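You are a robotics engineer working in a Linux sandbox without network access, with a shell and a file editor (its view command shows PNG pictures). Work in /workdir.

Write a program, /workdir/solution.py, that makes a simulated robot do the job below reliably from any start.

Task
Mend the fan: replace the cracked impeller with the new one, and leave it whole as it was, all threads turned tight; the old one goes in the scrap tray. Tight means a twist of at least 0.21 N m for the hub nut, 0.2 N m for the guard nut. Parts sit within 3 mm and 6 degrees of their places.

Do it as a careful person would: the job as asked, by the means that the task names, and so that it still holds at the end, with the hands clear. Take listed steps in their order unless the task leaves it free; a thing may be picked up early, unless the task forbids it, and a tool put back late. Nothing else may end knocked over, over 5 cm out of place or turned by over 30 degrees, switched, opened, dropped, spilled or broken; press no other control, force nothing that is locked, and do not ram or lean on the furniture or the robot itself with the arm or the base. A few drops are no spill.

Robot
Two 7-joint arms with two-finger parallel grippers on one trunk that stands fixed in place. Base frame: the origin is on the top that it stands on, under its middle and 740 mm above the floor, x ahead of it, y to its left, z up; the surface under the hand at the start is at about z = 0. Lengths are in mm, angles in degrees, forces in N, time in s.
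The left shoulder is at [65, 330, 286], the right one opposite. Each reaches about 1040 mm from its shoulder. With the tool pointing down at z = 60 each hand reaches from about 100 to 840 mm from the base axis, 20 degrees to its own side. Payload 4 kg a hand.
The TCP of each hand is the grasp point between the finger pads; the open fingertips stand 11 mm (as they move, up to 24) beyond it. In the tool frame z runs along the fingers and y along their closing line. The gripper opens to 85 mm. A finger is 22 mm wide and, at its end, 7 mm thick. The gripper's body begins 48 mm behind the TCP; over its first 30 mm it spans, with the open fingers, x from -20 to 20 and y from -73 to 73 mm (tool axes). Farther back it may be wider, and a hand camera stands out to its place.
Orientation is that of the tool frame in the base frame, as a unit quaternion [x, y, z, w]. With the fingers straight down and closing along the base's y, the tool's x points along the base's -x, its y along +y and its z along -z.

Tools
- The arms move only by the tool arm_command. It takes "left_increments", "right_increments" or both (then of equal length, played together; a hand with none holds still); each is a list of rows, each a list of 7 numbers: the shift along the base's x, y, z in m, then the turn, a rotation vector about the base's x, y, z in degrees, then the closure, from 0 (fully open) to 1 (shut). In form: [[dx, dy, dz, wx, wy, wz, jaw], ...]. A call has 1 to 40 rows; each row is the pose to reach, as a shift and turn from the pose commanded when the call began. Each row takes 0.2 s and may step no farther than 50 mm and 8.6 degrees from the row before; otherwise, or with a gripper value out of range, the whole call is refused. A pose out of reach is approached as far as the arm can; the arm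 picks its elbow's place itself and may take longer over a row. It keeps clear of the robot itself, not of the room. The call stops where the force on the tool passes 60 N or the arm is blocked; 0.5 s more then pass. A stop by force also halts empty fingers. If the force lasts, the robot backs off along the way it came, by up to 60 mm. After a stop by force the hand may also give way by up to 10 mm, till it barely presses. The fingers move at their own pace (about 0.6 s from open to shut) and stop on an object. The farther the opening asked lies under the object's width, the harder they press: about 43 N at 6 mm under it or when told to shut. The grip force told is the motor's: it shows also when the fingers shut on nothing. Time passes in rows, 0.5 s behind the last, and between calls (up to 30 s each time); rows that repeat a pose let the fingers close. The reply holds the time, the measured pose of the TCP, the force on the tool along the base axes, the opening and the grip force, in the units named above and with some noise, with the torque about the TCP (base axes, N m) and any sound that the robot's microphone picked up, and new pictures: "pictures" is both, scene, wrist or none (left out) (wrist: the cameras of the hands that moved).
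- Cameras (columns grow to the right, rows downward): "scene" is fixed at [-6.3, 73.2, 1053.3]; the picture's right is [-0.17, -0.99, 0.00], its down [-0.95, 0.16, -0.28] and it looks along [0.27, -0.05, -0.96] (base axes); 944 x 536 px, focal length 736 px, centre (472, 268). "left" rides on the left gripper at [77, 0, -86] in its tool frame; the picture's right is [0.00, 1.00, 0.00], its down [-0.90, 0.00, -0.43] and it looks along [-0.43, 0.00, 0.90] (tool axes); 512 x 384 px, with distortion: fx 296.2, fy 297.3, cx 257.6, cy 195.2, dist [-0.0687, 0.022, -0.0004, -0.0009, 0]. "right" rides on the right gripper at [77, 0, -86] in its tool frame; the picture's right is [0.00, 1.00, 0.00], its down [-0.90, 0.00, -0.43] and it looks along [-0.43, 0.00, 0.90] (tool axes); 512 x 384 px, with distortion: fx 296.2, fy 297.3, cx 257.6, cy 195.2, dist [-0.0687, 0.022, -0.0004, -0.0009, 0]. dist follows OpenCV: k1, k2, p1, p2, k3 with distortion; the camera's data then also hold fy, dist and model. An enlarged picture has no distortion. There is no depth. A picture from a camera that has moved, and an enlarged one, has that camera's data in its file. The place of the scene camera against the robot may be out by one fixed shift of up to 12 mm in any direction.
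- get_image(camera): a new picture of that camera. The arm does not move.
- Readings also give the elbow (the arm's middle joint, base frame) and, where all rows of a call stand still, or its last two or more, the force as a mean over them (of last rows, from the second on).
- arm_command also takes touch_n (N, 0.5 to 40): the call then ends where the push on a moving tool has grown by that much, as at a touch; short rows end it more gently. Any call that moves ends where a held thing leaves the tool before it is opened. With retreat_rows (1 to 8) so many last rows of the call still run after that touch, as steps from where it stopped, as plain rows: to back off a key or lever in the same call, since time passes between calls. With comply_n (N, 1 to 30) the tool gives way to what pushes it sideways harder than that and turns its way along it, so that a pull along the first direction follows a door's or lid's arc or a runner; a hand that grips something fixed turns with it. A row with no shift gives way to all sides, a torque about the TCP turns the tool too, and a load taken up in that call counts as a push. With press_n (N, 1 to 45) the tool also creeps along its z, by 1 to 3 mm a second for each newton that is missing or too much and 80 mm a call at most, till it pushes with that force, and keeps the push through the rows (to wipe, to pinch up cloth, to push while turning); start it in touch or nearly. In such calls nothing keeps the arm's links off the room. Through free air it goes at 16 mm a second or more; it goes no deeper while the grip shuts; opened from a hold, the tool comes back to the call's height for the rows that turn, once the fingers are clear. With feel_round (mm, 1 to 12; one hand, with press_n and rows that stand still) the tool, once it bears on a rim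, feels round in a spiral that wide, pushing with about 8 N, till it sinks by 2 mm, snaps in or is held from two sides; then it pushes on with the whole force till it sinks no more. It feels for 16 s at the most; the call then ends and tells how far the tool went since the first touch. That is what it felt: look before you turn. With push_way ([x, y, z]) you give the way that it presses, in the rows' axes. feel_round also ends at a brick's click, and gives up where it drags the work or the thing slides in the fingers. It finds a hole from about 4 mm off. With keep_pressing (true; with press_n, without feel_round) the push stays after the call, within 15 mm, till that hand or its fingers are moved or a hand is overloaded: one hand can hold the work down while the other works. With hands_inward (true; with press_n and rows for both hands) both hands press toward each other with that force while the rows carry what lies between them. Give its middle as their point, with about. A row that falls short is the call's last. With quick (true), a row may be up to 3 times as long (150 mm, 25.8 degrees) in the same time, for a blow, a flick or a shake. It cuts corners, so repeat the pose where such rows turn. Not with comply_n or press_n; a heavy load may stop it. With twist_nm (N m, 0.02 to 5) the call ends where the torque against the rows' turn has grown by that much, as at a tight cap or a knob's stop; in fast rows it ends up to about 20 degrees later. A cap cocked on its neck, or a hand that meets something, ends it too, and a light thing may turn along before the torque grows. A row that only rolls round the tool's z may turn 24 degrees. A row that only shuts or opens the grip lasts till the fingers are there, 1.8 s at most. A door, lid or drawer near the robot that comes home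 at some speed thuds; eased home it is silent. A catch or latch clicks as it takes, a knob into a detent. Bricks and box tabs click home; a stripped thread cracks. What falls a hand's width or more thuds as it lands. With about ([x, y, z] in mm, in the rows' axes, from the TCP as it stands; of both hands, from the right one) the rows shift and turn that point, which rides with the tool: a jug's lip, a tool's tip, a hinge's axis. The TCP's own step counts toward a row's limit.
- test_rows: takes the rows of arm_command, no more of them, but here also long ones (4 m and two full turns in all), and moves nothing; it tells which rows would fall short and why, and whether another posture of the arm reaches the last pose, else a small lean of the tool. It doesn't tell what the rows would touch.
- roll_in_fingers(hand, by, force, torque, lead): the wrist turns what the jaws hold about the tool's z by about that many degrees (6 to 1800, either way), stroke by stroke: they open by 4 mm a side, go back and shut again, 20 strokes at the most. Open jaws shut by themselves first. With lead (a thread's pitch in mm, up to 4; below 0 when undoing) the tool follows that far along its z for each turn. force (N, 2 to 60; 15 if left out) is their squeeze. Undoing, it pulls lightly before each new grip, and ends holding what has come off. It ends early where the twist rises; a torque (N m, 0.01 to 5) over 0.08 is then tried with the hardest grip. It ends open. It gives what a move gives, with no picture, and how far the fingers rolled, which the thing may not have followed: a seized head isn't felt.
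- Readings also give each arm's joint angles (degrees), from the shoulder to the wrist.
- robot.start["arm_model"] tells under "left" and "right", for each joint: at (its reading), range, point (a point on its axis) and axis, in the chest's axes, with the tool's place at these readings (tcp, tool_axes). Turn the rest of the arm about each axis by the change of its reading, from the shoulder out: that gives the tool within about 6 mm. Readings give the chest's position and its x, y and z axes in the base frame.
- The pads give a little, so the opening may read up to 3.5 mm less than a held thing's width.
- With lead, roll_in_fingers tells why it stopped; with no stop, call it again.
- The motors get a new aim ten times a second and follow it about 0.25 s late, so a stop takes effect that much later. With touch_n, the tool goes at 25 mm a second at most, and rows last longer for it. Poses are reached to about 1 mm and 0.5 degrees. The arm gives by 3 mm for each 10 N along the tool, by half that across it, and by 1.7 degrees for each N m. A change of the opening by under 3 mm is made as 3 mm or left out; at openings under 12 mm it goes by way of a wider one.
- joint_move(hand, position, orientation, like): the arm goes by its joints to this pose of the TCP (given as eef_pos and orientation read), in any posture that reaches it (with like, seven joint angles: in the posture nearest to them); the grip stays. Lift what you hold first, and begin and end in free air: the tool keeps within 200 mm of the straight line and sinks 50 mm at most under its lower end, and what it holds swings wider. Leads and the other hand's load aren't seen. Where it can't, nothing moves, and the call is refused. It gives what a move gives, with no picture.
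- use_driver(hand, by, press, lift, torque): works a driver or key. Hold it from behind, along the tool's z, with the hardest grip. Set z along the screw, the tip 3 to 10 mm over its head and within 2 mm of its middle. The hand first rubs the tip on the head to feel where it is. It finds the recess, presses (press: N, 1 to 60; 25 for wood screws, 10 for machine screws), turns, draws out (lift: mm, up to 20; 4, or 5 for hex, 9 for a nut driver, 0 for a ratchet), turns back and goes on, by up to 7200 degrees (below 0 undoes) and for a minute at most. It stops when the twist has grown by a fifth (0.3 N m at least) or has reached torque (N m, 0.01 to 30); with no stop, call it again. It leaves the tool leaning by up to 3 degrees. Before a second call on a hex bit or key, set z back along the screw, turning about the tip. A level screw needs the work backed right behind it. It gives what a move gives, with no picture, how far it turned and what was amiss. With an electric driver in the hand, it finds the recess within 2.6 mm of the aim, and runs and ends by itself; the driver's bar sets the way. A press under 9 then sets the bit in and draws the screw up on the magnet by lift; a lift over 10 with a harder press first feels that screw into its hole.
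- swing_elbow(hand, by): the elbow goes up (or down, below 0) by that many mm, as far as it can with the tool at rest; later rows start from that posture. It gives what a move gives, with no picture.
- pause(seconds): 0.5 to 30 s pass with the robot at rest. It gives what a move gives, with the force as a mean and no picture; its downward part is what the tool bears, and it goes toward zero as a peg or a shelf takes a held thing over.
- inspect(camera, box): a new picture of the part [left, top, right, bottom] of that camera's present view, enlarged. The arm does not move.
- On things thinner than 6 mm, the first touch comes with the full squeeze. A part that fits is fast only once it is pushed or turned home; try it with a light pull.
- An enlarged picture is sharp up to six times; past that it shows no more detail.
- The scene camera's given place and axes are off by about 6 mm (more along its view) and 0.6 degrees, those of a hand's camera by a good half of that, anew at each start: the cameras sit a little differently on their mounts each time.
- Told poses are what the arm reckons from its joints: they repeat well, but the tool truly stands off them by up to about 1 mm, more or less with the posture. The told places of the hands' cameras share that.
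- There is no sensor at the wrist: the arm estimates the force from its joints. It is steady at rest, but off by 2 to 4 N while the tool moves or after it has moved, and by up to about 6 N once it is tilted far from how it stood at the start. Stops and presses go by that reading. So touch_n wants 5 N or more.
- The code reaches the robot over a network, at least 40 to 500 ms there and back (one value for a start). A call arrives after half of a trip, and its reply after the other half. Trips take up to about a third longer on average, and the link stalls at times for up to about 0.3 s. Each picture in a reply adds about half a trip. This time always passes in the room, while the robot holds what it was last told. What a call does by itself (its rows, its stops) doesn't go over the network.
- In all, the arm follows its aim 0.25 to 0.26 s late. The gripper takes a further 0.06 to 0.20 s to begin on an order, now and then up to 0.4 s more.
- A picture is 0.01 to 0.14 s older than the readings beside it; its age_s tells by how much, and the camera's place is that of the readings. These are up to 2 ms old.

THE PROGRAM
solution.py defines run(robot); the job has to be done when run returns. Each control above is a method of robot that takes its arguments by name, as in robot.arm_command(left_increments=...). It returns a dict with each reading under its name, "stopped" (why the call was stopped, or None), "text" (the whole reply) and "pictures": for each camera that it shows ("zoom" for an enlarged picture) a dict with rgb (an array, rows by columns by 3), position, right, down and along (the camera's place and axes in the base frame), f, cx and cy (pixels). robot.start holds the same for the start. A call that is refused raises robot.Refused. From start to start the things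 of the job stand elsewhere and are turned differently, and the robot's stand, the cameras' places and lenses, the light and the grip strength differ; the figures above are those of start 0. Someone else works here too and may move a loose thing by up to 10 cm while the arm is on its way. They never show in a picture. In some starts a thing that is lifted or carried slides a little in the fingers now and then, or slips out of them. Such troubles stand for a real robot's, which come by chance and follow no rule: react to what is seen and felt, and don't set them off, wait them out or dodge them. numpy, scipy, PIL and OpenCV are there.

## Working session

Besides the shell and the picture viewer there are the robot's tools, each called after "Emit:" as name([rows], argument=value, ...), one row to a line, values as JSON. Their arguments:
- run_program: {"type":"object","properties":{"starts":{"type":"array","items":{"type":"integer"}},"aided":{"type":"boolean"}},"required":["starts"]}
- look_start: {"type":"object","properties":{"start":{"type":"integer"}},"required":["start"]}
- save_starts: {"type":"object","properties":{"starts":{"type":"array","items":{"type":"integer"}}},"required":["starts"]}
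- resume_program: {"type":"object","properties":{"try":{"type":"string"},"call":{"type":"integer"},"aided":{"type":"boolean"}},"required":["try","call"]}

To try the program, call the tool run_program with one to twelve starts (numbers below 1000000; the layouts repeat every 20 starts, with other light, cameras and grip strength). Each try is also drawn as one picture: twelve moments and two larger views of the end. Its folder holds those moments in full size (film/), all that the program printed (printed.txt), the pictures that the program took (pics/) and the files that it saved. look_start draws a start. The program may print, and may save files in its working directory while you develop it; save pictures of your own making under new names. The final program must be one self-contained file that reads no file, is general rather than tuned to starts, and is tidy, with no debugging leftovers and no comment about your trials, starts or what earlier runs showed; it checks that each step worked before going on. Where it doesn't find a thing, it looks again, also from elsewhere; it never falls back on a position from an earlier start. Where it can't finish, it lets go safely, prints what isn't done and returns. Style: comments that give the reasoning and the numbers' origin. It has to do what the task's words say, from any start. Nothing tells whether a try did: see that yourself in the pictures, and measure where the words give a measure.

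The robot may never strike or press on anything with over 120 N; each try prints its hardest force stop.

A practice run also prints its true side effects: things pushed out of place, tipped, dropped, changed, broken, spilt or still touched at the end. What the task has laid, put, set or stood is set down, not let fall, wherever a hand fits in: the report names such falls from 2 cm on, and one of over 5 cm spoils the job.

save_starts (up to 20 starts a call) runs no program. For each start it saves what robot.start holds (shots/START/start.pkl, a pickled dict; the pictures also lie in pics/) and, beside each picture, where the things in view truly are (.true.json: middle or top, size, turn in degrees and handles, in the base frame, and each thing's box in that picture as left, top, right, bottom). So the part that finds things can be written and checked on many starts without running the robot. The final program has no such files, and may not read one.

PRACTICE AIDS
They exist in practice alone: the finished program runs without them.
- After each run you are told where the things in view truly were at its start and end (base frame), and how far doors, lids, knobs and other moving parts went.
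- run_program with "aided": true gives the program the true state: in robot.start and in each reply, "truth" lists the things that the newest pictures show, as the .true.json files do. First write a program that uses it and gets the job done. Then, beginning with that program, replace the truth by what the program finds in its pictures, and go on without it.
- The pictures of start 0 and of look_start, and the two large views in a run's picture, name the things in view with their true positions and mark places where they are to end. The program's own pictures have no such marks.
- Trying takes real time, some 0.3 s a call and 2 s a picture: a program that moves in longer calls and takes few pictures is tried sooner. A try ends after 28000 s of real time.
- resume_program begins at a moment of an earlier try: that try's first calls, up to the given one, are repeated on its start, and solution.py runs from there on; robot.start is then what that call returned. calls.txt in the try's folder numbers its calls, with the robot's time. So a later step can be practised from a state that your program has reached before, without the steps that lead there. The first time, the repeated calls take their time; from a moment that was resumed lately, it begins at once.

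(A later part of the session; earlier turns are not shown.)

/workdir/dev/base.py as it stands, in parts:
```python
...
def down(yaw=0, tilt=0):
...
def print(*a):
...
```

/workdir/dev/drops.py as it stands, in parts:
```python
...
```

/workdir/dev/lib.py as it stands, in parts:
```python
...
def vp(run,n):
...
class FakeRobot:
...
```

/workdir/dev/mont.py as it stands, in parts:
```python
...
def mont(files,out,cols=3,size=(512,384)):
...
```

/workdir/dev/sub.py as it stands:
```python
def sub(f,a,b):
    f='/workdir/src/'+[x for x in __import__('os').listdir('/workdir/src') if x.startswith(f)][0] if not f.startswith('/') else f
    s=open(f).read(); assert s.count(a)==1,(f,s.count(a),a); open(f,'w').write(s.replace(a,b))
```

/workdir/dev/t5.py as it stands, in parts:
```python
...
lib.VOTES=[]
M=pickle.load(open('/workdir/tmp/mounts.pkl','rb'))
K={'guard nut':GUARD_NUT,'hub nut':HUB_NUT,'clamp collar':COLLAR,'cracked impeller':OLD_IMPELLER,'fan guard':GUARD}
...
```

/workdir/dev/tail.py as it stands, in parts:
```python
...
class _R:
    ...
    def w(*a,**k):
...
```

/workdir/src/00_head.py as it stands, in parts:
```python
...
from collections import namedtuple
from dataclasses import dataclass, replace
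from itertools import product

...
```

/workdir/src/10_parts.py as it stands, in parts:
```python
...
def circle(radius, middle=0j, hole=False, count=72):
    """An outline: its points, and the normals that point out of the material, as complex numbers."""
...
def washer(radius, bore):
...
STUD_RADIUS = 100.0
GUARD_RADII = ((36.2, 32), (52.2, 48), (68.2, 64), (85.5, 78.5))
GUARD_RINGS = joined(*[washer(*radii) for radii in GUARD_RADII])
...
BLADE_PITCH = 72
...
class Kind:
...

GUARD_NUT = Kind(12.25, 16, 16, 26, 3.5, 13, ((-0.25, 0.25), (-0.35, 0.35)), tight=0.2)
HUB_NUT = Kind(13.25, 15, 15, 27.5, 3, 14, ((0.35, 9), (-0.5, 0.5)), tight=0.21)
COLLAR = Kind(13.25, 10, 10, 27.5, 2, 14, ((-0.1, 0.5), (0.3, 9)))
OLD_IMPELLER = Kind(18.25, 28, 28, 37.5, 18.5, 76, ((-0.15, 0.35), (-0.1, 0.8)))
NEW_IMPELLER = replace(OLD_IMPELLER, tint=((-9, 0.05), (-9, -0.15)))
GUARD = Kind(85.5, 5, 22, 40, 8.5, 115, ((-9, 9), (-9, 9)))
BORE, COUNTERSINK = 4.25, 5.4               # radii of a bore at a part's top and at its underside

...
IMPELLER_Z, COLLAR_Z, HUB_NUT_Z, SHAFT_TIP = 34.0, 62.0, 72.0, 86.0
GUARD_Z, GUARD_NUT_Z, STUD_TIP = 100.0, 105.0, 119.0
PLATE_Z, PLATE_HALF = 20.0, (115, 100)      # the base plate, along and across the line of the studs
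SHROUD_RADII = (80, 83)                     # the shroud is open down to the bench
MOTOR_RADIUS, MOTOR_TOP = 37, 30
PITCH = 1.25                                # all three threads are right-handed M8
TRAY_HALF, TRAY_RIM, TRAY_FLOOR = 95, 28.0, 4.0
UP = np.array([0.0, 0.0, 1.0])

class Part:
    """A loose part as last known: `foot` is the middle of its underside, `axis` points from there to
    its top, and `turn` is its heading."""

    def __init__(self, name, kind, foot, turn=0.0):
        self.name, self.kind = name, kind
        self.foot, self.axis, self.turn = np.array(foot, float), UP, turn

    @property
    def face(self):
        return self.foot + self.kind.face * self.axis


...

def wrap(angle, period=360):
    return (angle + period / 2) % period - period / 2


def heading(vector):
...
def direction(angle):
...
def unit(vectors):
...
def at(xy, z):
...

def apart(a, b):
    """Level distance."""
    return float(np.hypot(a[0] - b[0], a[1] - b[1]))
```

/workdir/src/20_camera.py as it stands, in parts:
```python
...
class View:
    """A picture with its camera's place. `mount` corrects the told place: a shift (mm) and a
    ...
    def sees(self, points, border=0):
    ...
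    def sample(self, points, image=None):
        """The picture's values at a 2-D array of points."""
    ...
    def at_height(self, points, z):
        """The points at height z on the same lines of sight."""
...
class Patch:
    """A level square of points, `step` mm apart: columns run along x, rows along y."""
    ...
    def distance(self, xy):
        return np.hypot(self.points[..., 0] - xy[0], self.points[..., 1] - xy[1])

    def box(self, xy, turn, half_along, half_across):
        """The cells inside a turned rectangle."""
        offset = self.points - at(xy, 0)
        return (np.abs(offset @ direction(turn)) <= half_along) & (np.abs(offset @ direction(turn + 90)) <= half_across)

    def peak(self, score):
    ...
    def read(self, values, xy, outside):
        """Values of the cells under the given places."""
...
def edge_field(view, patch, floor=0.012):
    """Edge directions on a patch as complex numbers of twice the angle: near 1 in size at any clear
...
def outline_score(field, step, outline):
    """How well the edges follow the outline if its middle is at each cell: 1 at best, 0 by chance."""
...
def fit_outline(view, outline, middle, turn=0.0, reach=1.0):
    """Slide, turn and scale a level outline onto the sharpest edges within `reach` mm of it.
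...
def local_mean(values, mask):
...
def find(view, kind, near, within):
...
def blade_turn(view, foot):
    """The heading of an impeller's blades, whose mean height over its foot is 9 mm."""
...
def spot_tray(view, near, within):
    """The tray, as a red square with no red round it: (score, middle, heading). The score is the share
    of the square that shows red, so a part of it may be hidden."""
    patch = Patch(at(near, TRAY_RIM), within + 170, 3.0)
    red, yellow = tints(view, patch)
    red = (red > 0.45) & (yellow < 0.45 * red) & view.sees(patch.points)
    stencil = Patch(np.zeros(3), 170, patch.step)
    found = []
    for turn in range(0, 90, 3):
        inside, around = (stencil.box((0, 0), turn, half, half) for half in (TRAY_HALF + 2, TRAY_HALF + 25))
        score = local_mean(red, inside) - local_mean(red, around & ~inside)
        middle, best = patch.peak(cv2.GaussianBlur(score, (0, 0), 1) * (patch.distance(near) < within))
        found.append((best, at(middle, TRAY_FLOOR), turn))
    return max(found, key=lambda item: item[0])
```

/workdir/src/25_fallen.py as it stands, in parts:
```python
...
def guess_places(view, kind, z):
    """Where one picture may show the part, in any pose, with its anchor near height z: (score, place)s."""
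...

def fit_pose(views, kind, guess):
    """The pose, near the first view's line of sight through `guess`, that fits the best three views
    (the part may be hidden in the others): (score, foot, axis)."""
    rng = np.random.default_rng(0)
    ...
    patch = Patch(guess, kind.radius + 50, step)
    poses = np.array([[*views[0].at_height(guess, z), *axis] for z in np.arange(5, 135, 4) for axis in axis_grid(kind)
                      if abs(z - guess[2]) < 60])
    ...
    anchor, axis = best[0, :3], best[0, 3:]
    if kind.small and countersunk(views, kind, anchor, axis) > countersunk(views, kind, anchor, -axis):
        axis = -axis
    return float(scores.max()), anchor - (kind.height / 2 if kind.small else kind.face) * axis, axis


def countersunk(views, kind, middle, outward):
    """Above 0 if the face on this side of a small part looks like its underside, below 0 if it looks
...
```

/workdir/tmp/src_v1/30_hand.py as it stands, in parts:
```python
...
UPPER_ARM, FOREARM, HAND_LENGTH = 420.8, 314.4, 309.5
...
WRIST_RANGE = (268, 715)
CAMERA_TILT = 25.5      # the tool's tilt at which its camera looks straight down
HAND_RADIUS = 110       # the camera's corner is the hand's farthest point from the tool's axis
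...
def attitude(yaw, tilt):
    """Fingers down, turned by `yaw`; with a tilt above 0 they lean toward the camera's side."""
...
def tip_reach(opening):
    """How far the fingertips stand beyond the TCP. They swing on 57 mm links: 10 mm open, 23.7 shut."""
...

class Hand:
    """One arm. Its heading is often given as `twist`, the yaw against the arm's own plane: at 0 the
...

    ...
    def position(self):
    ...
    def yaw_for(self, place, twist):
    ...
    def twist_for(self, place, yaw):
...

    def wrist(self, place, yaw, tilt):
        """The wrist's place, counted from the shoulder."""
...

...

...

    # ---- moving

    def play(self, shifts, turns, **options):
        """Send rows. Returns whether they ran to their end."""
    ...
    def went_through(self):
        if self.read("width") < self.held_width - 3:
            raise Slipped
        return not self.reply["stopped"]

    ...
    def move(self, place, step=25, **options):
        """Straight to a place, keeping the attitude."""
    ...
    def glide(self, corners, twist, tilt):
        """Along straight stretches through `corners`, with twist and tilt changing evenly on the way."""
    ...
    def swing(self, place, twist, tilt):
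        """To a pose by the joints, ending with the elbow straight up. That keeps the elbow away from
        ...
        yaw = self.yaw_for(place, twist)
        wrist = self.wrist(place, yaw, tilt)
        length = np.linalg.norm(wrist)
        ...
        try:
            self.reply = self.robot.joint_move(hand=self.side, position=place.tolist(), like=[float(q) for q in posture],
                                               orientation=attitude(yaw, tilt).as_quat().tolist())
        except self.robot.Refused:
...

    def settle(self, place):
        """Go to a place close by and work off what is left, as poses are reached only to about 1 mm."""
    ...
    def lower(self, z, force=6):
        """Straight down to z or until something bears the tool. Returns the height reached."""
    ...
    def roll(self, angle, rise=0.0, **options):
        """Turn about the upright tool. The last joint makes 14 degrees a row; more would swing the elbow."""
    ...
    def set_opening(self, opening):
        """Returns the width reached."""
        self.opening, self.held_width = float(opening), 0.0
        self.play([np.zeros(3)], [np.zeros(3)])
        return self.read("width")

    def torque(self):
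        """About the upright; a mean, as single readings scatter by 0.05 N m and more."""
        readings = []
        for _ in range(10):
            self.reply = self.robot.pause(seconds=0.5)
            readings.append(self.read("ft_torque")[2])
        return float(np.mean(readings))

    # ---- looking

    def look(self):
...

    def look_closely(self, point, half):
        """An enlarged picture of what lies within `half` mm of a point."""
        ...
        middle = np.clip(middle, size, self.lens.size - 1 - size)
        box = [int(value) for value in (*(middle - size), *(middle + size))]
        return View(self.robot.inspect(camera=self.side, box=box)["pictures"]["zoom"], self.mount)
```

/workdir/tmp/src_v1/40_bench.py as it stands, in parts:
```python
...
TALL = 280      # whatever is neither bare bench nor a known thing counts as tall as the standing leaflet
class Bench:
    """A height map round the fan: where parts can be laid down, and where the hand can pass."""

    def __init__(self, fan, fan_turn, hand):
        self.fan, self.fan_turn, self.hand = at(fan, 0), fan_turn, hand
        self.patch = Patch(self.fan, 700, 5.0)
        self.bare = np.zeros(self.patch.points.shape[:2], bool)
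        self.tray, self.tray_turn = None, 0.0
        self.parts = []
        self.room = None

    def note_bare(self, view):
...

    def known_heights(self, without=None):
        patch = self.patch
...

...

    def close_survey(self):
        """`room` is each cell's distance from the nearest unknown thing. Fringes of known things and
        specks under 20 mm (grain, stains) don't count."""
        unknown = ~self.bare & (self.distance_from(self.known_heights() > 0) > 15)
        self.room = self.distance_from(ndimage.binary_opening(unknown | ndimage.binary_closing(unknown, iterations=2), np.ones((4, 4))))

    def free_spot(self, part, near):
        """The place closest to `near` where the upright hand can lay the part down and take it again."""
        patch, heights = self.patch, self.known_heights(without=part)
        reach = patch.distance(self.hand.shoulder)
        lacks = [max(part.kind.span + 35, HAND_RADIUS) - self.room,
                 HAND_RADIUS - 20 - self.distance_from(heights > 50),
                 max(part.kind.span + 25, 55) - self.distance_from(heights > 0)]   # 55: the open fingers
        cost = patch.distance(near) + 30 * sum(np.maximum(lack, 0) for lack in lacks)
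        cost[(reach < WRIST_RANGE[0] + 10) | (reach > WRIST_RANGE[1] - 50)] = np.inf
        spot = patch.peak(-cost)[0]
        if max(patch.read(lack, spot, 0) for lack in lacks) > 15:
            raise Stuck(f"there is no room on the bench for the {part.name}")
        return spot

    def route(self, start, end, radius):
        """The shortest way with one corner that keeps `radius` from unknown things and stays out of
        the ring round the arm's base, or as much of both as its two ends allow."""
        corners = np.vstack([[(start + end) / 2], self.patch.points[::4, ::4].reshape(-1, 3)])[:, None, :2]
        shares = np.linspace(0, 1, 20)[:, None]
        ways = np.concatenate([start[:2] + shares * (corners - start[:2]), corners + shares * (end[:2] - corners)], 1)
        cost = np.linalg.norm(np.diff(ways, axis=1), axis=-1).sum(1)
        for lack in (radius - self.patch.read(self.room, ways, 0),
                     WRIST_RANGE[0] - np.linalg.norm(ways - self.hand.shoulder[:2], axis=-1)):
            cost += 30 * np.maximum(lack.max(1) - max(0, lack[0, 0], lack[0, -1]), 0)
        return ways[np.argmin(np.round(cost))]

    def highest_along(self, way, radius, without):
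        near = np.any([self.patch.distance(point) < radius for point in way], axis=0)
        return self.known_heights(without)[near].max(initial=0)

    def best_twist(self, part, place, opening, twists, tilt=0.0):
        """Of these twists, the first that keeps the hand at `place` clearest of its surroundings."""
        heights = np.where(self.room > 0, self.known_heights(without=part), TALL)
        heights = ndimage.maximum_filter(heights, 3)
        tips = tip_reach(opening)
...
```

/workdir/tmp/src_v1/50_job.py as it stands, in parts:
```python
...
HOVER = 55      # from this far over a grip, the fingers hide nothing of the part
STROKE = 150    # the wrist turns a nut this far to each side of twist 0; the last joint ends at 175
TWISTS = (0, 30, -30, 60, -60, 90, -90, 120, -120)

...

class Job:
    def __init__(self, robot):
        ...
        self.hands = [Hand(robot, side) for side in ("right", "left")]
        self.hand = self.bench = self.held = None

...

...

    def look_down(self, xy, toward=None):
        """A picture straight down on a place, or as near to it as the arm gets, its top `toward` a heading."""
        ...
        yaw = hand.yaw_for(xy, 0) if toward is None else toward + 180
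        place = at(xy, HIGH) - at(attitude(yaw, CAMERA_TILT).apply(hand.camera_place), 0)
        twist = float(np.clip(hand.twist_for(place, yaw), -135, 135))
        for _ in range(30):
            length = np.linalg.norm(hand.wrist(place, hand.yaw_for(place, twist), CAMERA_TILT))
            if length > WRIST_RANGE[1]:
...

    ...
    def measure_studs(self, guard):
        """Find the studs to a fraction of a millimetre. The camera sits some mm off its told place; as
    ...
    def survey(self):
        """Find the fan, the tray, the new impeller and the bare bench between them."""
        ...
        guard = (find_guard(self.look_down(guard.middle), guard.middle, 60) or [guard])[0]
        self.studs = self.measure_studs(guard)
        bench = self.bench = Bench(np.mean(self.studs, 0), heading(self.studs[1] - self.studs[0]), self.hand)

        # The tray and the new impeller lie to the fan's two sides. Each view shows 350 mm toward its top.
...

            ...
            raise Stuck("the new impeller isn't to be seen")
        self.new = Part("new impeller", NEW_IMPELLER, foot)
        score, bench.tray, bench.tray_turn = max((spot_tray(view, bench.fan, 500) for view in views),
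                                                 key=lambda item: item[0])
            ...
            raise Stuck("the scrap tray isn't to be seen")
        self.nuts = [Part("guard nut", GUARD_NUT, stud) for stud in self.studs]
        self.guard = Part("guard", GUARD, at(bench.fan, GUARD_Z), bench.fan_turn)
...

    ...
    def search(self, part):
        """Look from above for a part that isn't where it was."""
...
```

View /workdir/tmp/m.jpg

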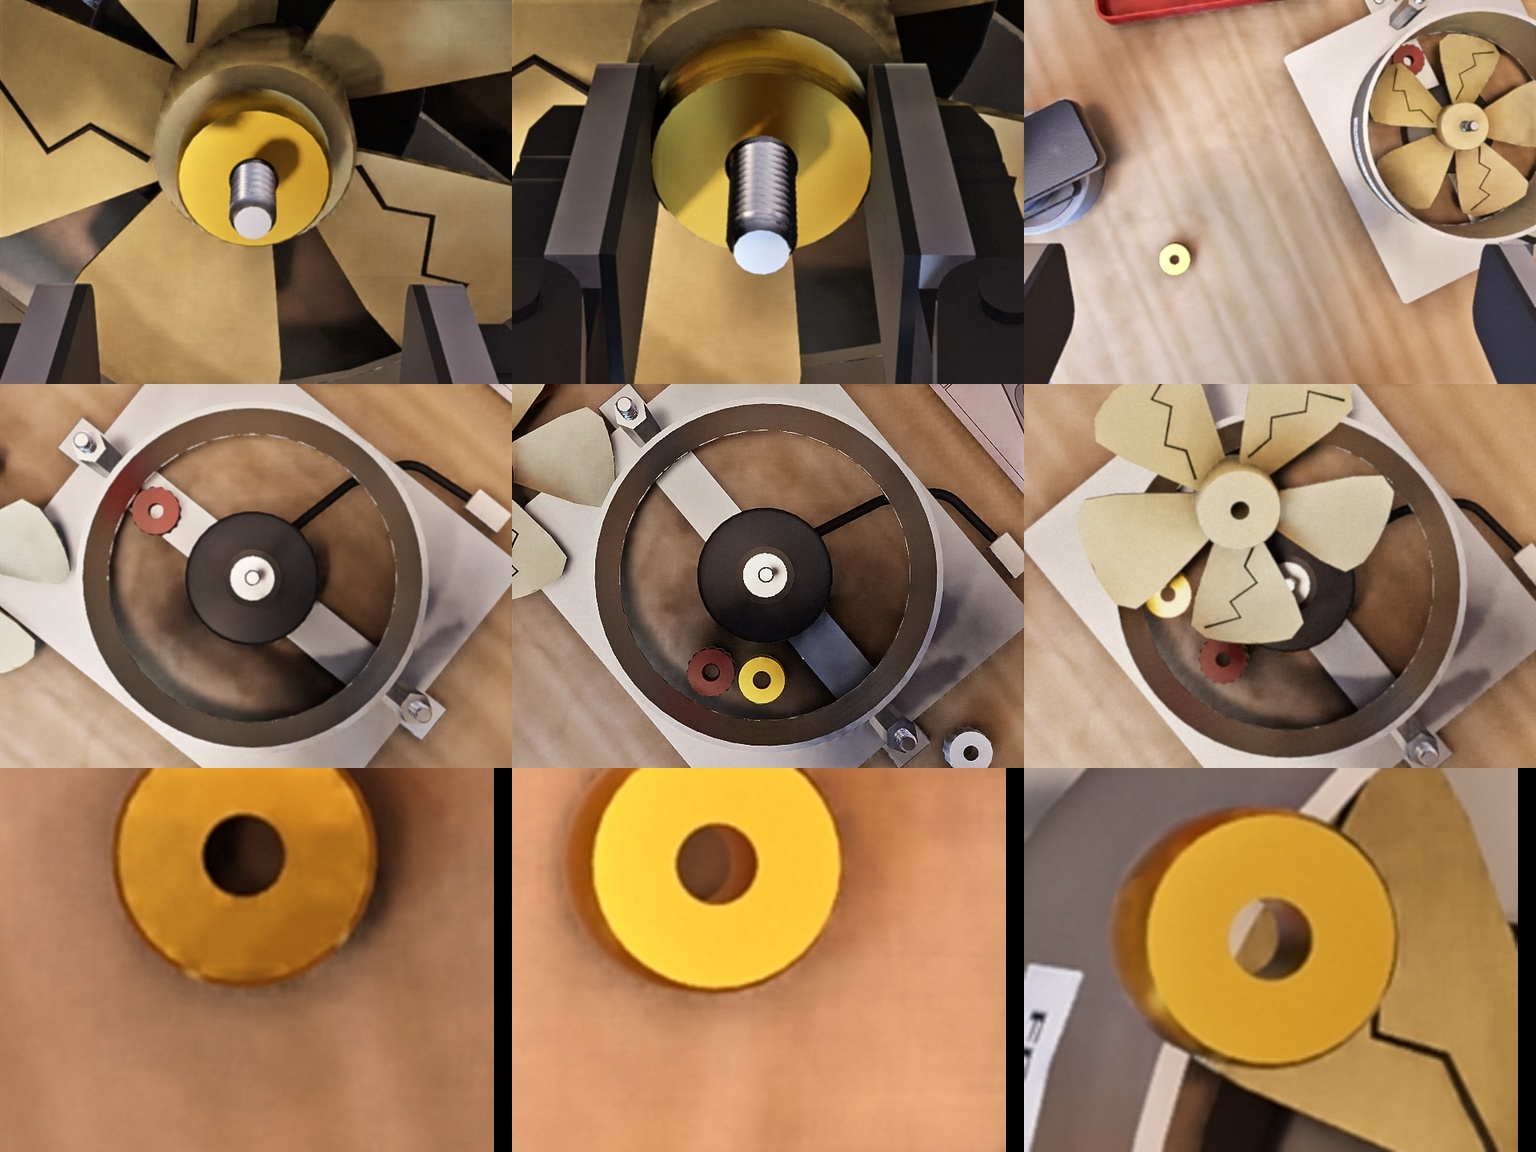

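```bash
cd /workdir/dev; python3 - <<'E'
from lib import *
M=pickle.load(open('/workdir/tmp/mounts.pkl','rb'))
ims=[]
v=View(vp('012_start3',346),M['012_start3']); g=guess_places(v,COLLAR,8); print(g[:2]); print(fit_outline(v,washer(13.25,4.25),v.at_height(g[0][1],10))); print(guess_places(v,HUB_NUT,8)[:2])
for r,ids,c in [('012_start14',(362,367,370,373,376,379),(165,-16,10)),('012_start10',(364,367,370),(189,124,10)),('012_start3',(346,),g[0][1]),('012_start3',(346,),(280,-59,15))]:
    for i in ids:
        v=View(vp(r,i),M[r])
        if not v.sees(np.array(c,float),12): continue
        p=Patch(np.array(c,float),20,0.16); im=v.sample(p.points)[...,::-1].copy(); cv2.putText(im,f'{r[4:]} {i}',(4,18),0,0.6,(0,255,0),2); ims.append(im)
mont(ims,'/workdir/tmp/m.jpg',4,(251,251))
E
```

```text
[(0.9787272214889526, array([284.05, -66.27,   8.  ])), (0.0, array([ 162.85, -185.07,    8.  ]))]
Fit(middle=array([283.66, -66.06,  10.  ]), turn=np.float64(6.083072723619672e-11), scale=np.float64(1.0078265986410322), share=0.4930555555555556)
[(0.7604326605796814, array([264.85, -44.67,   8.  ])), (0.0, array([ 162.85, -185.07,    8.  ]))]
```

View /workdir/tmp/m.jpg

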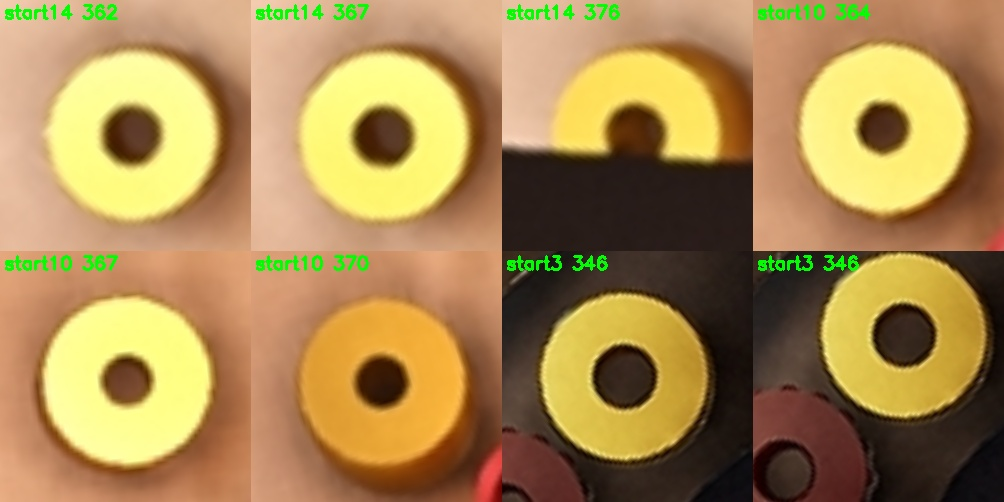

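```bash
cd /workdir; python3 - <<'E'
import sys; sys.path.insert(0,'/workdir/dev')
from sub import sub
sub('10','BORE, COUNTERSINK = 4.25, 5.4 ','BORE, COUNTERSINK = 4.25, 5.1 ')
s=open('src/25_fallen.py').read()
a=s.index('def countersunk')
s=s[:a]+'''def countersunk(views, face, outward):
    """Above 0 if a face of a small part looks like its underside, below 0 if it looks like its top,
    0 if it doesn't show. That goes by how wide the hole in the face's colour is."""
    offsets = np.arange(-8, 8, 0.1)
    radii = []
    for view in views:
        if unit(view.origin - face) @ outward > 0.15:
            across = unit(np.cross(outward, view.origin - face + 1e-3))      # this way isn't foreshortened
            points = face + offsets[:, None] * across + offsets[40:-40, None, None] * np.cross(outward, across)
            tones = view.sample(points, view.tones(face, 0.15))[..., :2].mean(-1)
            contrast = np.abs(tones - np.median(tones[:, np.abs(offsets) > 6.5]))
            holes, _ = ndimage.label(ndimage.binary_closing((contrast > max(0.12, 0.13 * contrast.max())).mean(0) > 0.1, iterations=8))
            radii.append(0.05 * np.sum(holes == max(holes[80], 1)))
    VOTES.append(radii)
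    votes = [radius - (BORE + COUNTERSINK) / 2 for radius in radii if BORE - 0.5 < radius < COUNTERSINK + 0.5]
    return float(np.median(votes)) if votes else 0.0

'''
s=s.replace('''countersunk(views, kind, anchor, axis) > countersunk(views, kind, anchor, -axis)''','''countersunk(views, anchor + kind.height / 2 * axis, axis) > countersunk(views, anchor - kind.height / 2 * axis, -axis)''')
open('src/25_fallen.py','w').write(s)
E
cd dev; python3 t5.py 0 1 9 30 3 8 12 17 27 4 6 10 15 18 31| cut -c1-20,60-; python3 - <<'E'
import lib,re
from lib import *
lib.VOTES=[]
M=pickle.load(open('/workdir/tmp/mounts.pkl','rb'))
K={'16':GUARD_NUT,'15':HUB_NUT,'10':COLLAR}
for run in [r for r in M if r.startswith('011')]:
    out={k:[] for k in K}
    for l in open(f'/workdir/runs/{run}/log.txt'):
        m=re.search(r'find_round \[v(\d+), K(\d+), .*-> \[Fit\(\[(.*?)\]',l)
        if m and m[2] in K:
            p=np.array(m[3].split(),float)
            if p[2]<30: countersunk([View(vp(run,int(m[1])),M[run])],p,UP); out[m[2]].append(float(round(lib.VOTES[-1][0],2)))
    print(run,out)
for r,i,p in [('012_start3',346,(283.7,-66.1,10)),('012_start3',346,(265.6,-44.4,15)),('012_start14',362,(165,-16,10)),('012_start14',367,(165,-16,10)),('012_start10',364,(189,124,10))]:
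    countersunk([View(vp(r,i),M[r])],np.array(p,float),UP); print(lib.VOTES[-1])
E
```

```text
0 rd nut 90 fit [0.991 hd 127 [[4.9,4.95],[0.0,2.45]]
1 rd nut 90 fit [0.9n 89 hd 97 [[4.15],[4.25]]
9 rd nut 90 fit [0.90 hd -38 [[4.3,4.25],[2.35]]
30 rd nut 90 fit [0.an 89 hd -95 [[5.1],[5.35]]
3 rd nut 180 fit [0.an 169 hd -47 [[4.8,5.1,4.8,4.9,4.85],[]]
8 rd nut 180 fit [0.an 170 hd -34 [[4.75,4.8,4.6,4.8,4.8],[]]
12 rd nut 180 fit [0ean 179 hd -49 [[4.9,4.9,5.1,5.0,4.9],[]]
17 rd nut 180 fit [0ean 176 hd -178 [[4.85,4.8,4.95,4.9,4.75],[]]
27 rd nut 180 fit [0ean 171 hd -48 [[4.7,5.0,4.7,4.9,4.65],[]]
4 rd nut 0 fit [0.95 4 hd -89 [[4.35,4.4,4.4,4.3,4.45],[]]
6 collar 0 fit [1.0, hd 165 [[4.45,4.55,4.55,4.5,4.5],[]]
10 rd nut 0 fit [0.9 1 hd -132 [[4.4,4.45,4.4,4.45,4.45],[]]
15 collar 0 fit [0.9n 3 hd -179 [[4.35,4.5,4.55,4.5,4.5],[]]
18 rd nut 0 fit [0.9n 10 hd 144 [[4.35,4.45,4.3,4.4,4.35],[]]
31 rd nut 0 fit [0.9 1 hd 7 [[4.45,4.4,4.45,5.9,4.4],[]]
011_start0 {'16': [], '15': [], '10': []}
011_start13 {'16': [4.3, 6.0, 4.35, 5.8], '15': [4.35, 4.4], '10': [4.45, 4.5]}
011_start15 {'16': [4.85, 4.85, 5.05], '15': [4.35, 4.35, 4.55], '10': [5.85, 4.65, 4.45, 4.4]}
011_start17 {'16': [5.8, 5.9, 5.95, 5.15, 6.3, 5.05, 6.25], '15': [], '10': []}
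011_start2 {'16': [4.3, 6.65, 4.35, 4.35], '15': [4.35, 5.8], '10': [4.45, 4.45]}
011_start8 {'16': [4.35, 6.15, 4.35, 4.8], '15': [4.4, 6.05], '10': [4.45, 4.45]}
[np.float64(5.4)]
[np.float64(5.3500000000000005)]
[np.float64(5.300000000000001)]
[np.float64(5.2)]
[np.float64(4.55)]
```

```bash
cd /workdir; python3 - <<'E'
s=open('src/25_fallen.py').read()
a=s.index('def countersunk')
s=s[:a]+'''def shows_underside(view, part):
    """Whether what is taken for a small part's top shows the ring of a countersink, in a close view."""
    rays, _ = circle(1)
    across = unit(np.cross(part.axis, view.origin - part.face))
    u, v = (view.at_height(part.face + [across, np.cross(part.axis, across)], part.face[2]) - part.face) @ [1, 1j, 0]
    normals = 1j * (v * rays.real - u * rays.imag)
    ring = COUNTERSINK * (u * rays.real + v * rays.imag), normals / abs(normals)
    patch = Patch(part.face, 14, 0.15)
    return outline_score(edge_field(view, patch, floor=0.02), patch.step, ring).max()

'''
a=s.index('    if kind.small and countersunk'); b=s.index('    return float(scores.max())')
s=s[:a]+s[b:]
open('src/25_fallen.py','w').write(s)
E
cd dev; python3 - <<'E'
import lib,re
from lib import *
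M=pickle.load(open('/workdir/tmp/mounts.pkl','rb'))
K={'16':GUARD_NUT,'15':HUB_NUT,'10':COLLAR}; ims=[]
for cs in (5.0,5.2,5.4):
  lib.COUNTERSINK=cs
  for run in [r for r in M if r.startswith('011')]:
    out={k:[] for k in K}
    for l in open(f'/workdir/runs/{run}/log.txt'):
        m=re.search(r'find_round \[v(\d+), K(\d+), .*-> \[Fit\(\[(.*?)\] t\S+ s(\S+)',l)
        if m and m[2] in K:
            p=np.array(m[3].split(),float); v=View(vp(run,int(m[1])),M[run]); p=v.origin+(p-v.origin)/float(m[4])
            if v.origin[2]-p[2]<250: 
                s=float(round(shows_underside(v,Part('',K[m[2]],p-K[m[2]].face*UP)),2)); out[m[2]].append(round(s,2))
                if cs==5.2 and s>0.6: ims.append(v.rgb[...,::-1])
    print(cs,run[4:],str(out).replace(' ',''))
mont(ims[:8],'/workdir/tmp/m.jpg',4,(320,240))
E
```

```text
5.0 start0 {'16':[0.45,0.44,0.49,0.48,0.47,0.5,0.49,0.47,0.38,0.54,0.47,0.38,0.61,0.46],'15':[0.4,0.43,0.38],'10':[0.42,0.44,0.45]}
5.0 start13 {'16':[0.37,0.35,0.34,0.34,0.35,0.35,0.35,0.34,0.38,0.41,0.36,0.38,0.46,0.36,0.4,0.34,0.4,0.4,0.39,0.35,0.43,0.38],'15':[0.43,0.39,0.49,0.42,0.53,0.44,0.41],'10':[0.49,0.43,0.51,0.47,0.49,0.53,0.49]}
5.0 start15 {'16':[0.39,0.4,0.4,0.39,0.4,0.4,0.41,0.4,0.37,0.39,0.97,0.93,0.97,0.37,0.39,0.48],'15':[0.38,0.37,0.59,0.46,0.56,0.44,0.45,0.42,0.44,0.43,0.44],'10':[0.5,0.43,0.58,0.44,0.46,0.54,0.48,0.48]}
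5.0 start17 {'16':[0.43,0.4,0.43,0.43,0.42,0.43,0.44,0.44,0.38,0.4,0.43,0.38,0.39,0.57,0.66,0.57,0.56,0.64,0.56],'15':[],'10':[]}
5.0 start2 {'16':[0.41,0.39,0.4,0.41,0.4,0.41,0.42,0.42,0.38,0.42,0.37,0.38,0.43,0.42,0.38,0.38,0.44,0.37,0.4,0.47,0.39,0.38],'15':[0.39,0.35,0.47,0.48,0.48,0.38,0.35],'10':[0.54,0.36,0.52,0.46,0.57,0.47,0.52]}
5.0 start8 {'16':[0.4,0.43,0.39,0.4,0.39,0.4,0.4,0.4,0.39,0.46,0.44,0.39,0.39,0.46,0.4,0.48,0.48,0.38,0.4,0.48,0.48,0.38],'15':[0.42,0.41,0.43,0.42,0.46,0.46,0.36],'10':[0.49,0.45,0.49,0.44,0.46,0.54,0.52]}
5.2 start0 {'16':[0.38,0.37,0.4,0.39,0.39,0.39,0.39,0.4,0.33,0.51,0.42,0.33,0.61,0.43],'15':[0.34,0.39,0.35],'10':[0.41,0.43,0.38]}
5.2 start13 {'16':[0.32,0.35,0.3,0.31,0.3,0.31,0.31,0.31,0.34,0.36,0.34,0.33,0.44,0.34,0.36,0.33,0.34,0.35,0.35,0.31,0.4,0.33],'15':[0.41,0.37,0.47,0.4,0.47,0.44,0.38],'10':[0.47,0.37,0.42,0.4,0.42,0.48,0.45]}
5.2 start15 {'16':[0.34,0.35,0.35,0.34,0.35,0.34,0.34,0.35,0.33,0.35,0.95,0.94,0.96,0.32,0.35,0.43],'15':[0.34,0.32,0.51,0.42,0.5,0.4,0.38,0.39,0.39,0.37,0.38],'10':[0.43,0.41,0.46,0.44,0.39,0.51,0.41,0.5]}
5.2 start17 {'16':[0.37,0.35,0.36,0.37,0.36,0.38,0.37,0.37,0.33,0.35,0.4,0.33,0.35,0.5,0.49,0.5,0.48,0.46,0.44],'15':[],'10':[]}
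5.2 start2 {'16':[0.36,0.34,0.34,0.35,0.34,0.35,0.36,0.35,0.34,0.38,0.34,0.33,0.36,0.39,0.33,0.32,0.38,0.33,0.36,0.41,0.4,0.33],'15':[0.33,0.32,0.44,0.44,0.41,0.35,0.31],'10':[0.5,0.36,0.47,0.41,0.52,0.4,0.45]}
5.2 start8 {'16':[0.34,0.45,0.34,0.34,0.34,0.37,0.35,0.35,0.35,0.44,0.44,0.35,0.36,0.39,0.35,0.43,0.47,0.33,0.35,0.41,0.43,0.33],'15':[0.37,0.33,0.36,0.36,0.42,0.39,0.32],'10':[0.45,0.46,0.43,0.38,0.41,0.48,0.53]}
5.4 start0 {'16':[0.36,0.32,0.34,0.34,0.34,0.34,0.34,0.35,0.3,0.46,0.36,0.3,0.58,0.39],'15':[0.34,0.34,0.31],'10':[0.42,0.39,0.38]}
5.4 start13 {'16':[0.29,0.31,0.28,0.28,0.28,0.28,0.31,0.28,0.3,0.33,0.3,0.3,0.43,0.33,0.32,0.32,0.35,0.32,0.3,0.3,0.4,0.3],'15':[0.44,0.36,0.42,0.38,0.45,0.4,0.36],'10':[0.41,0.39,0.38,0.38,0.36,0.42,0.4]}
5.4 start15 {'16':[0.31,0.31,0.3,0.31,0.31,0.32,0.31,0.31,0.29,0.33,0.77,0.78,0.85,0.3,0.33,0.37],'15':[0.31,0.31,0.47,0.39,0.47,0.36,0.34,0.34,0.34,0.33,0.34],'10':[0.42,0.42,0.39,0.46,0.34,0.54,0.37,0.46]}
5.4 start17 {'16':[0.32,0.33,0.33,0.32,0.32,0.36,0.33,0.33,0.3,0.35,0.4,0.3,0.32,0.42,0.39,0.43,0.42,0.41,0.41],'15':[],'10':[]}
5.4 start2 {'16':[0.32,0.31,0.31,0.31,0.31,0.32,0.33,0.32,0.29,0.34,0.33,0.3,0.33,0.36,0.31,0.33,0.36,0.3,0.32,0.37,0.34,0.29],'15':[0.31,0.32,0.41,0.41,0.38,0.36,0.28],'10':[0.43,0.36,0.44,0.4,0.49,0.36,0.41]}
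5.4 start8 {'16':[0.31,0.44,0.31,0.31,0.31,0.36,0.32,0.32,0.31,0.4,0.44,0.31,0.32,0.36,0.31,0.41,0.44,0.3,0.33,0.37,0.42,0.3],'15':[0.35,0.3,0.35,0.35,0.38,0.37,0.3],'10':[0.43,0.43,0.38,0.33,0.36,0.43,0.52]}
```

View /workdir/tmp/m.jpg

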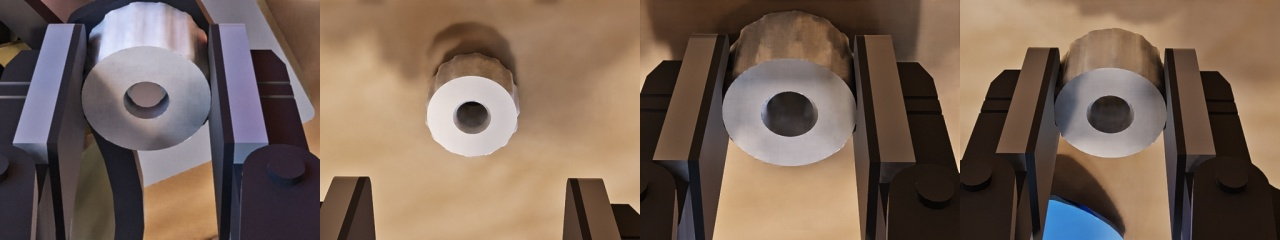

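```bash
cd /workdir/dev; python3 - <<'E'
import re,glob,numpy as np,collections
for f in sorted(glob.glob('/workdir/runs/011_start*/log.txt')):
    out=[];cur=None
    for l in open(f):
        m=re.match(r'>> sight \[, (.*), (\d+)\]',l)
        if m: cur=(m[1],m[2]); continue
        m=re.search(r'find_(round|guard) .*-> \[(Fit\(.*? s(\S+) sh(\S+?)\))?',l)
        if m and cur:
            if cur[1]=='15': out.append('|'+''.join(w[0] for w in cur[0].split()))
            out.append(f"{round((float(m[3])-1)*1000)}"+(f"({m[4][1:]})" if float(m[4])<0.75 else '') if m[2] else 'X'); cur=None
    print(f.split('/')[-2],' '.join(out))
E
grep -h "note" /workdir/runs/011_start{2,8}/log.txt | grep ">>" | cut -c9-60 | tr '\n' ' '; python3 -c "
from lib import *
r=FakeRobot(0); m=r.start['arm_model']['right']; print(m['range'])"
```

```text
011_start0 |gn -3 -3 -8 |gn -1 -3 -30 |g 16(.57) 16(.44) 5(.40) |hn 14 16 20 |c 19(.70) 10(.74) 10 |ci 6(.69) 6(.65) 11 |ni 8 9 -14
011_start13 |gn -2 -4 -6 |gn -3 -5 -5 |g 18(.59) 19(.44) 16(.41) |hn 15 19 15 |c 18(.61) 9 18 |ci 8 9(.67) 3 |ni 8 8 0 9(.73) |c 12 15 17 13 |hn 16 15 20 20 |g 14(.55) 18(.46) 16(.38) 16(.61) |gn -1 -3 9 2 |gn 0 -1 -2 0
011_start15 |gn -2 -2 |gn -1(.57) 0(.64) -1(.64) |gn 0 -1 8 |g 17(.58) 18(.51) 16(.43) |hn 17 17 13 |c 16(.56) 11(.69) 3(.70) |ci 6(.62) 7(.71) 10 |ni 8 7 5 |ni 7 4 7 8(.72) |c 7 |c X |c 10 10 19 11(.60) |hn 16 14 |hn -103 |hn -102 |hn -102 |hn -101 |hn -103 |hn -102
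011_start17 |gn -4 -6 -6 |gn -3 -5 |gn 4(.60) |gn -2(.60) |gn 16(.54) |gn -3(.61) |gn 2(.63) |gn -3(.58)
011_start2 |gn -4 -1 -6 |gn -2 -5 2 |g 16(.57) 17(.44) 16(.39) |hn 16 17 -1 |c 17(.58) 13(.69) 12 |ci 7(.63) 7(.62) 8 |ni 7 8 5 |ni 9 7 8 9(.74) |c 12 11 13 10(.72) |hn 17 17 28 23 |g 17(.54) 19(.47) 14(.42) 18(.59) |gn -2 -4 -5 -3 |gn 0 4 1 0
011_start8 |gn -2 0 -2 |gn -2 -2 -4 |g 15(.52) 16(.43) 13(.36) |hn 14 17 14 |c 21(.72) 11(.72) 18 |ci 8 13(.67) 6 |ni 5 2 9 |ni 12 4 2 11(.64) |c 13 13 18 16(.67) |hn 15 17 20 21 |g 15(.52) 15(.42) 19(.39) 18(.58) |gn -1 2 -2 -4 |gn 1 0 4 0
[, [-0.86  0.04  0.  ]] [, [ 0.38 -0.02  0.  ]] [, -0.24, 0.04, -0.09] [, -0.14, 0.05, 0.04] [, [-0.59 -0.15  0.  ]] [, [ 0.26 -0.05  0.  ]] [, 0.11, 0.22, -0.05] [, -0.19, 0.17, -0.03] [, [-0.28 -0.29  0.  ]] [, -0.33, 0.02, 0.04] [, -0.27, -0.07, -0.07] [, [-0.06 -0.19  0.  ]] [, [-0.08 -0.69  0.  ]] [, [-0.48 -0.69  0.  ]] [, 0.06, 0.22, 0.14] [, 0.09, 0.28, 0.09] [, [0.24 0.1  0.  ]] [, [-0.61 -0.07  0.  ]] [, 0.20, 0.05, 0.06] [, 0.22, 0.24, 0.28] [, [0.26 0.14 0.  ]] [, 0.20, 0.14, 0.26] [, 0.39, 0.22, 0.21] [, [ 0.21 -0.29  0.  ]] [[-175.0, 175.0], [-126.0, 126.0], [-175.0, 175.0], [2.0, 145.0], [-175.0, 175.0], [-117.0, 117.0], [-175.0, 175.0]]
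```

```bash
cd /workdir; python3 - <<'E'
import sys; sys.path.insert(0,'/workdir/dev')
from sub import sub
# ---- parts
sub('10','((36.2, 32), (52.2, 48), (68.2, 64), (85.5, 78.5))','((36.8, 32.5), (53, 48.8), (69.3, 65), (86.9, 79.8))')
sub('10','Kind(12.25,','Kind(12.23,'); sub('10','HUB_NUT = Kind(13.25,','HUB_NUT = Kind(13.47,'); sub('10','COLLAR = Kind(13.25,','COLLAR = Kind(13.47,')
sub('10','Kind(18.25,','Kind(18.4,'); sub('10','Kind(85.5,','Kind(86.9,')
s=open('src/10_parts.py').read()
a=s.index('class Part:'); b=s.index('def wrap')
s=s[:a]+'''class State(Enum):
    FITTED = "in its place in the fan"
    LAID = "off the fan"                        # upright on open bench
    FOUND = "lying where it fell"               # in a pose that is roughly known
    ASTRAY = "not where it was"
    BURIED = "not to be reached under the impeller"
    SCRAPPED = "in the scrap tray"


class Part:
    """A part as last known: `foot` is the middle of its underside, `axis` points from there to its
    top, and `turn` is its heading. In the whole fan its foot is at `seat`, on a pin that ends at `tip`."""

    def __init__(self, name, kind, seat, tip=0.0, turn=0.0):
        self.name, self.kind, self.seat, self.tip = name, kind, seat, tip
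        self.foot, self.axis, self.turn = seat.copy(), UP, turn
        self.state = State.FITTED
        self.missed = []        # the hand's yaws in the grips that failed since the last good one

    @property
    def face(self):
        return self.foot + self.kind.face * self.axis

    @property
    def middle(self):
        return self.foot + self.kind.height / 2 * self.axis

    @property
    def upright(self):
        return self.axis[2] > np.cos(np.radians(5))

    @property
    def on_pin(self):
        return apart(self.foot, self.seat) < 5 and self.foot[2] < self.tip


class Mishap(Exception):
    """A step has to be broken off: the part has left the fingers, or the arm doesn't get there."""


class Stuck(Exception):
    """The job can't go on."""


'''+s[b:]
a=s.index('def apart')
s=s[:a]+'''def apart(a, b):
    """Level distance."""
    return np.linalg.norm(np.asarray(a)[..., :2] - np.asarray(b)[..., :2], axis=-1)


def outside_box(points, middle, turn, half_along, half_across):
    """How far points lie outside a turned rectangle, seen from above; below 0 inside it."""
    offsets = points - at(middle, 0)
    return np.maximum(np.abs(offsets @ direction(turn)) - half_along, np.abs(offsets @ direction(turn + 90)) - half_across)

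'''
s=s.replace("MOTOR_RADIUS, MOTOR_TOP = 37, 30\n","MOTOR_RADIUS, MOTOR_TOP = 37, 30\nPLUG = (83, 116)                            # the cable's plug behind the plate, in the same axes\n")
open('src/10_parts.py','w').write(s)
sub('00','from itertools','from enum import Enum\nfrom itertools')
# ---- camera
sub('20','''        return np.hypot(self.points[..., 0] - xy[0], self.points[..., 1] - xy[1])

    def box(self, xy, turn, half_along, half_across):
        """The cells inside a turned rectangle."""
        offset = self.points - at(xy, 0)
        return (np.abs(offset @ direction(turn)) <= half_along) & (np.abs(offset @ direction(turn + 90)) <= half_across)
''','''        return apart(self.points, xy)
''')
sub('20','''        inside, around = (stencil.box((0, 0), turn, half, half) for half in (TRAY_HALF + 2, TRAY_HALF + 25))
        score = local_mean(red, inside) - local_mean(red, around & ~inside)
''','''        outside = outside_box(stencil.points, (0, 0), turn, TRAY_HALF, TRAY_HALF)
        score = local_mean(red, outside <= 2) - local_mean(red, (outside > 2) & (outside <= 25))
''')
sub('25','''patch.step, ring).max()''','''patch.step, ring).max() > 0.76''')
sub('25','''    patch = Patch(part.face, 14, 0.15)
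''','''    patch = Patch(part.face, 14, 0.15)
    # A plain bore's edge runs along 60 % of that ring at the most.
''')
# ---- hand
sub('30','''class Hand:''','''def hand_shell(opening):
    """Points all over the hand, in tool axes."""
    tip, gap = tip_reach(opening), opening / 2
    # From the palm's middle along a finger's inner link and pad and back down its outer links.
    profile = np.array([(20, 0, -63), (20, 24, -63), (20, gap + 2, tip - 42), (11, gap, tip - 37), (11, gap, tip),
                        (11, gap + 7, tip), (13, gap + 15, tip - 38), (13, gap + 31, tip - 52), (13, 67, -73), (20, 40, -90)])
    profile = np.linspace(profile[:-1], profile[1:], 5, endpoint=False).reshape(-1, 3)
    fingers = [profile * [x, y, 1] for x, y in product(np.linspace(-1, 1, 5), (-1, 1))]
    body = [radius * direction(angle) + z * UP for angle in range(0, 360, 15)
            for radius, z in [(30, -82), (36, -92), (38, -105), (40, -125)] + [(50, z) for z in range(-150, -360, -25)]]
    camera = list(product((60, 85, 108), (-24, 0, 24), (-72, -105)))
    return np.vstack([*fingers, body, camera])


class Hand:''')
s=open('src/30_hand.py').read()
a=s.index('    def wrist('); b=s.index('    # ---- moving')
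s=s[:a]+'''    def posture(self, place, twist, tilt):
        """For a pose with the elbow straight up: the wrist's distance from the shoulder, and the angles
        of the arm's plane, of the upper arm and the forearm from the upright, and of the wrist's bend."""
        tool = -np.sin(np.radians(tilt)) * direction(self.yaw_for(place, twist)) - np.cos(np.radians(tilt)) * UP
        wrist = place - HAND_LENGTH * tool - self.shoulder
        length = np.linalg.norm(wrist)
        elbow = np.arccos(np.clip((length ** 2 - UPPER_ARM ** 2 - FOREARM ** 2) / (2 * UPPER_ARM * FOREARM), -1, 1))
        upper = np.arccos(wrist[2] / length) - np.arctan2(FOREARM * np.sin(elbow), UPPER_ARM + FOREARM * np.cos(elbow))
        forearm = np.sin(upper + elbow) * direction(heading(wrist)) + np.cos(upper + elbow) * UP
        return length, heading(wrist), *np.degrees([upper, upper + elbow, np.arccos(np.clip(forearm @ tool, -1, 1))])

    def reaches(self, place, twist=0.0, tilt=0.0):
        """Whether the arm gets to a pose, and from there straight up to over the fan's height."""
        postures = [self.posture(at(place, z), twist, tilt) for z in (place[2], 170)]
        return all(WRIST_RANGE[0] <= length <= WRIST_RANGE[1] and bend < WRIST_BEND for length, *_, bend in postures)

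    def is_at(self, place, twist, tilt):
        turn = attitude(self.yaw_for(place, twist), tilt) * self.rotation.inv()
        return np.linalg.norm(self.position - place) < 5 and np.degrees(turn.magnitude()) < 3

'''+s[b:]
a=s.index('        wrist = self.wrist(place, yaw, tilt)'); b=s.index('        try:\n            self.reply = self.robot.joint_move')
s=s[:a]+'''        _, plane, upper, forearm, _ = self.posture(place, twist, tilt)
        posture = [self.mirror * plane, upper, 0, forearm - upper, 0, 180 - forearm, self.mirror * twist]
'''+s[b:]
a=s.index('    def torque('); b=s.index('    # ---- looking')
s=s[:a]+s[b:]
s=s.replace('raise Slipped','raise Mishap').replace('CAMERA_TILT = 25.5 ','WRIST_BEND = 110        # the joint ends at 117 degrees\nTILT_RANGE = (-30, 60)  # beyond these the camera or the gripper\'s body would touch the bench\nCAMERA_TILT = 25.5 ')
s=s.replace('''        box = [int(value) for value in (*(middle - size), *(middle + size))]
        return View(self.robot.inspect(camera=self.side, box=box)["pictures"]["zoom"], self.mount)
''','''        return self.enlarge(*(middle - size), *(middle + size))

    def look_in_tiles(self):
        """The whole view as nine enlarged pictures that overlap by more than a small part's size."""
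        size = 0.39 * self.lens.size
        corners = product(*np.linspace(0, self.lens.size - 1 - size, 3).T)
        return [self.enlarge(*corner, *(corner + size)) for corner in corners]
''').replace('''    def look_closely(''','''    def enlarge(self, *box):
        return View(self.robot.inspect(camera=self.side, box=[int(edge) for edge in box])["pictures"]["zoom"], self.mount)

    def look_closely(''').replace('< 0.35:','< 0.5:')
open('src/30_hand.py','w').write(s)
# ---- bench
s=open('src/40_bench.py').read()
a=s.index('    def known_heights'); b=s.index('    def route(')
s=s[:a]+'''    def close_survey(self):
        """`room` is each cell's distance from the nearest unknown thing. Fringes of known things, the
        fan's cable and specks under 20 mm (grain, stains) don't count."""
        points = self.patch.points
        unknown = (~self.bare & (self.gap(points) > 15)
                   & (outside_box(points, self.fan, self.fan_turn, *PLATE_HALF) > 40))
        unknown = ndimage.binary_opening(unknown | ndimage.binary_closing(unknown, iterations=2), np.ones((4, 4)))
        self.room = ndimage.distance_transform_edt(~unknown) * self.patch.step

    def solids(self, points, without=None, from_inside=False):
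        """Each known thing as upright blocks on the bench: the points' level distance from it, and its
        top. The shroud's thin wall counts as solid on its far side, so that no point gets through it."""
        radius = apart(points, self.fan)
        if from_inside:
            yield SHROUD_RADII[0] - radius, GUARD_Z
            yield radius - MOTOR_RADIUS, MOTOR_TOP
            yield radius - 5, SHAFT_TIP
            yield outside_box(points, self.fan, self.fan_turn, PLATE_HALF[0], 12), PLATE_Z      # the motor's strut
        else:
            yield radius - SHROUD_RADII[1], GUARD_Z
            yield outside_box(points, self.fan, self.fan_turn, *PLATE_HALF), PLATE_Z
            yield outside_box(points, self.fan, self.fan_turn, 137, 13), 5                      # the screw tabs
            yield apart(points, self.plug) - 14, 12
        for stud in self.studs:
            yield apart(points, stud) - 10, STUD_TIP
        tray = outside_box(points, self.tray, self.tray_turn, TRAY_HALF, TRAY_HALF)
        yield tray, TRAY_FLOOR
        yield np.abs(tray + 2) - 3, TRAY_RIM
        for spot, span in self.taken:
            yield apart(points, spot) - span, 0
        for part in self.parts:
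            if part is not without and part.state not in (State.ASTRAY, State.BURIED):
                kind, distance = part.kind, apart(points, part.middle)
                base = part.middle[2] - kind.height / 2 + kind.span * np.hypot(*part.axis[:2])
                yield distance - kind.width / 2, base + kind.height
                yield distance - min(kind.span, GUARD.radius), base + kind.tips - 2
                yield outside_box(points, part.middle, part.turn, kind.span, 14), base + kind.tips - 2

    def gap(self, points, without=None):
        """The level distance from the nearest known thing."""
        return np.min([distance for distance, _ in self.solids(points, without)], 0)

    def highest_along(self, way, radius, without):
        points = np.column_stack([way, np.zeros(len(way))])
        return max([top for distance, top in self.solids(points, without) if distance.min() < radius], default=0)

    def crowding(self, part, shell, place, rotation):
        """A cost of the hand's pose at a part: small where it lacks a margin, which grows from 1 mm at
        the fingertips to 12 mm at the body, and large where it would touch something."""
        points = place + rotation.apply(shell)
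        blocks = [*self.solids(points, part, apart(place, self.fan) < SHROUD_RADII[0]),
                  # The map overstates unknown things by the bench that they hide, so it only warns.
                  (0.3 * self.patch.read(self.room, points, 0), TALL)]
        clear = np.min([np.maximum(distance, points[:, 2] - top) for distance, top in blocks], 0)
        lack = np.maximum(np.clip((shell[:, 2].max() - shell[:, 2]) / 8, 1, 12) - clear, 0)
        return 3 * lack.max() + 100 * lack.mean() + 100 * max(-clear.min(), 0)

    def free_spots(self, part, near):
        """Places where the part can be laid down, the roomy and close ones first."""
        points = self.patch.points[::4, ::4].reshape(-1, 3)
        reach, span = apart(points, self.hand.shoulder), part.kind.span
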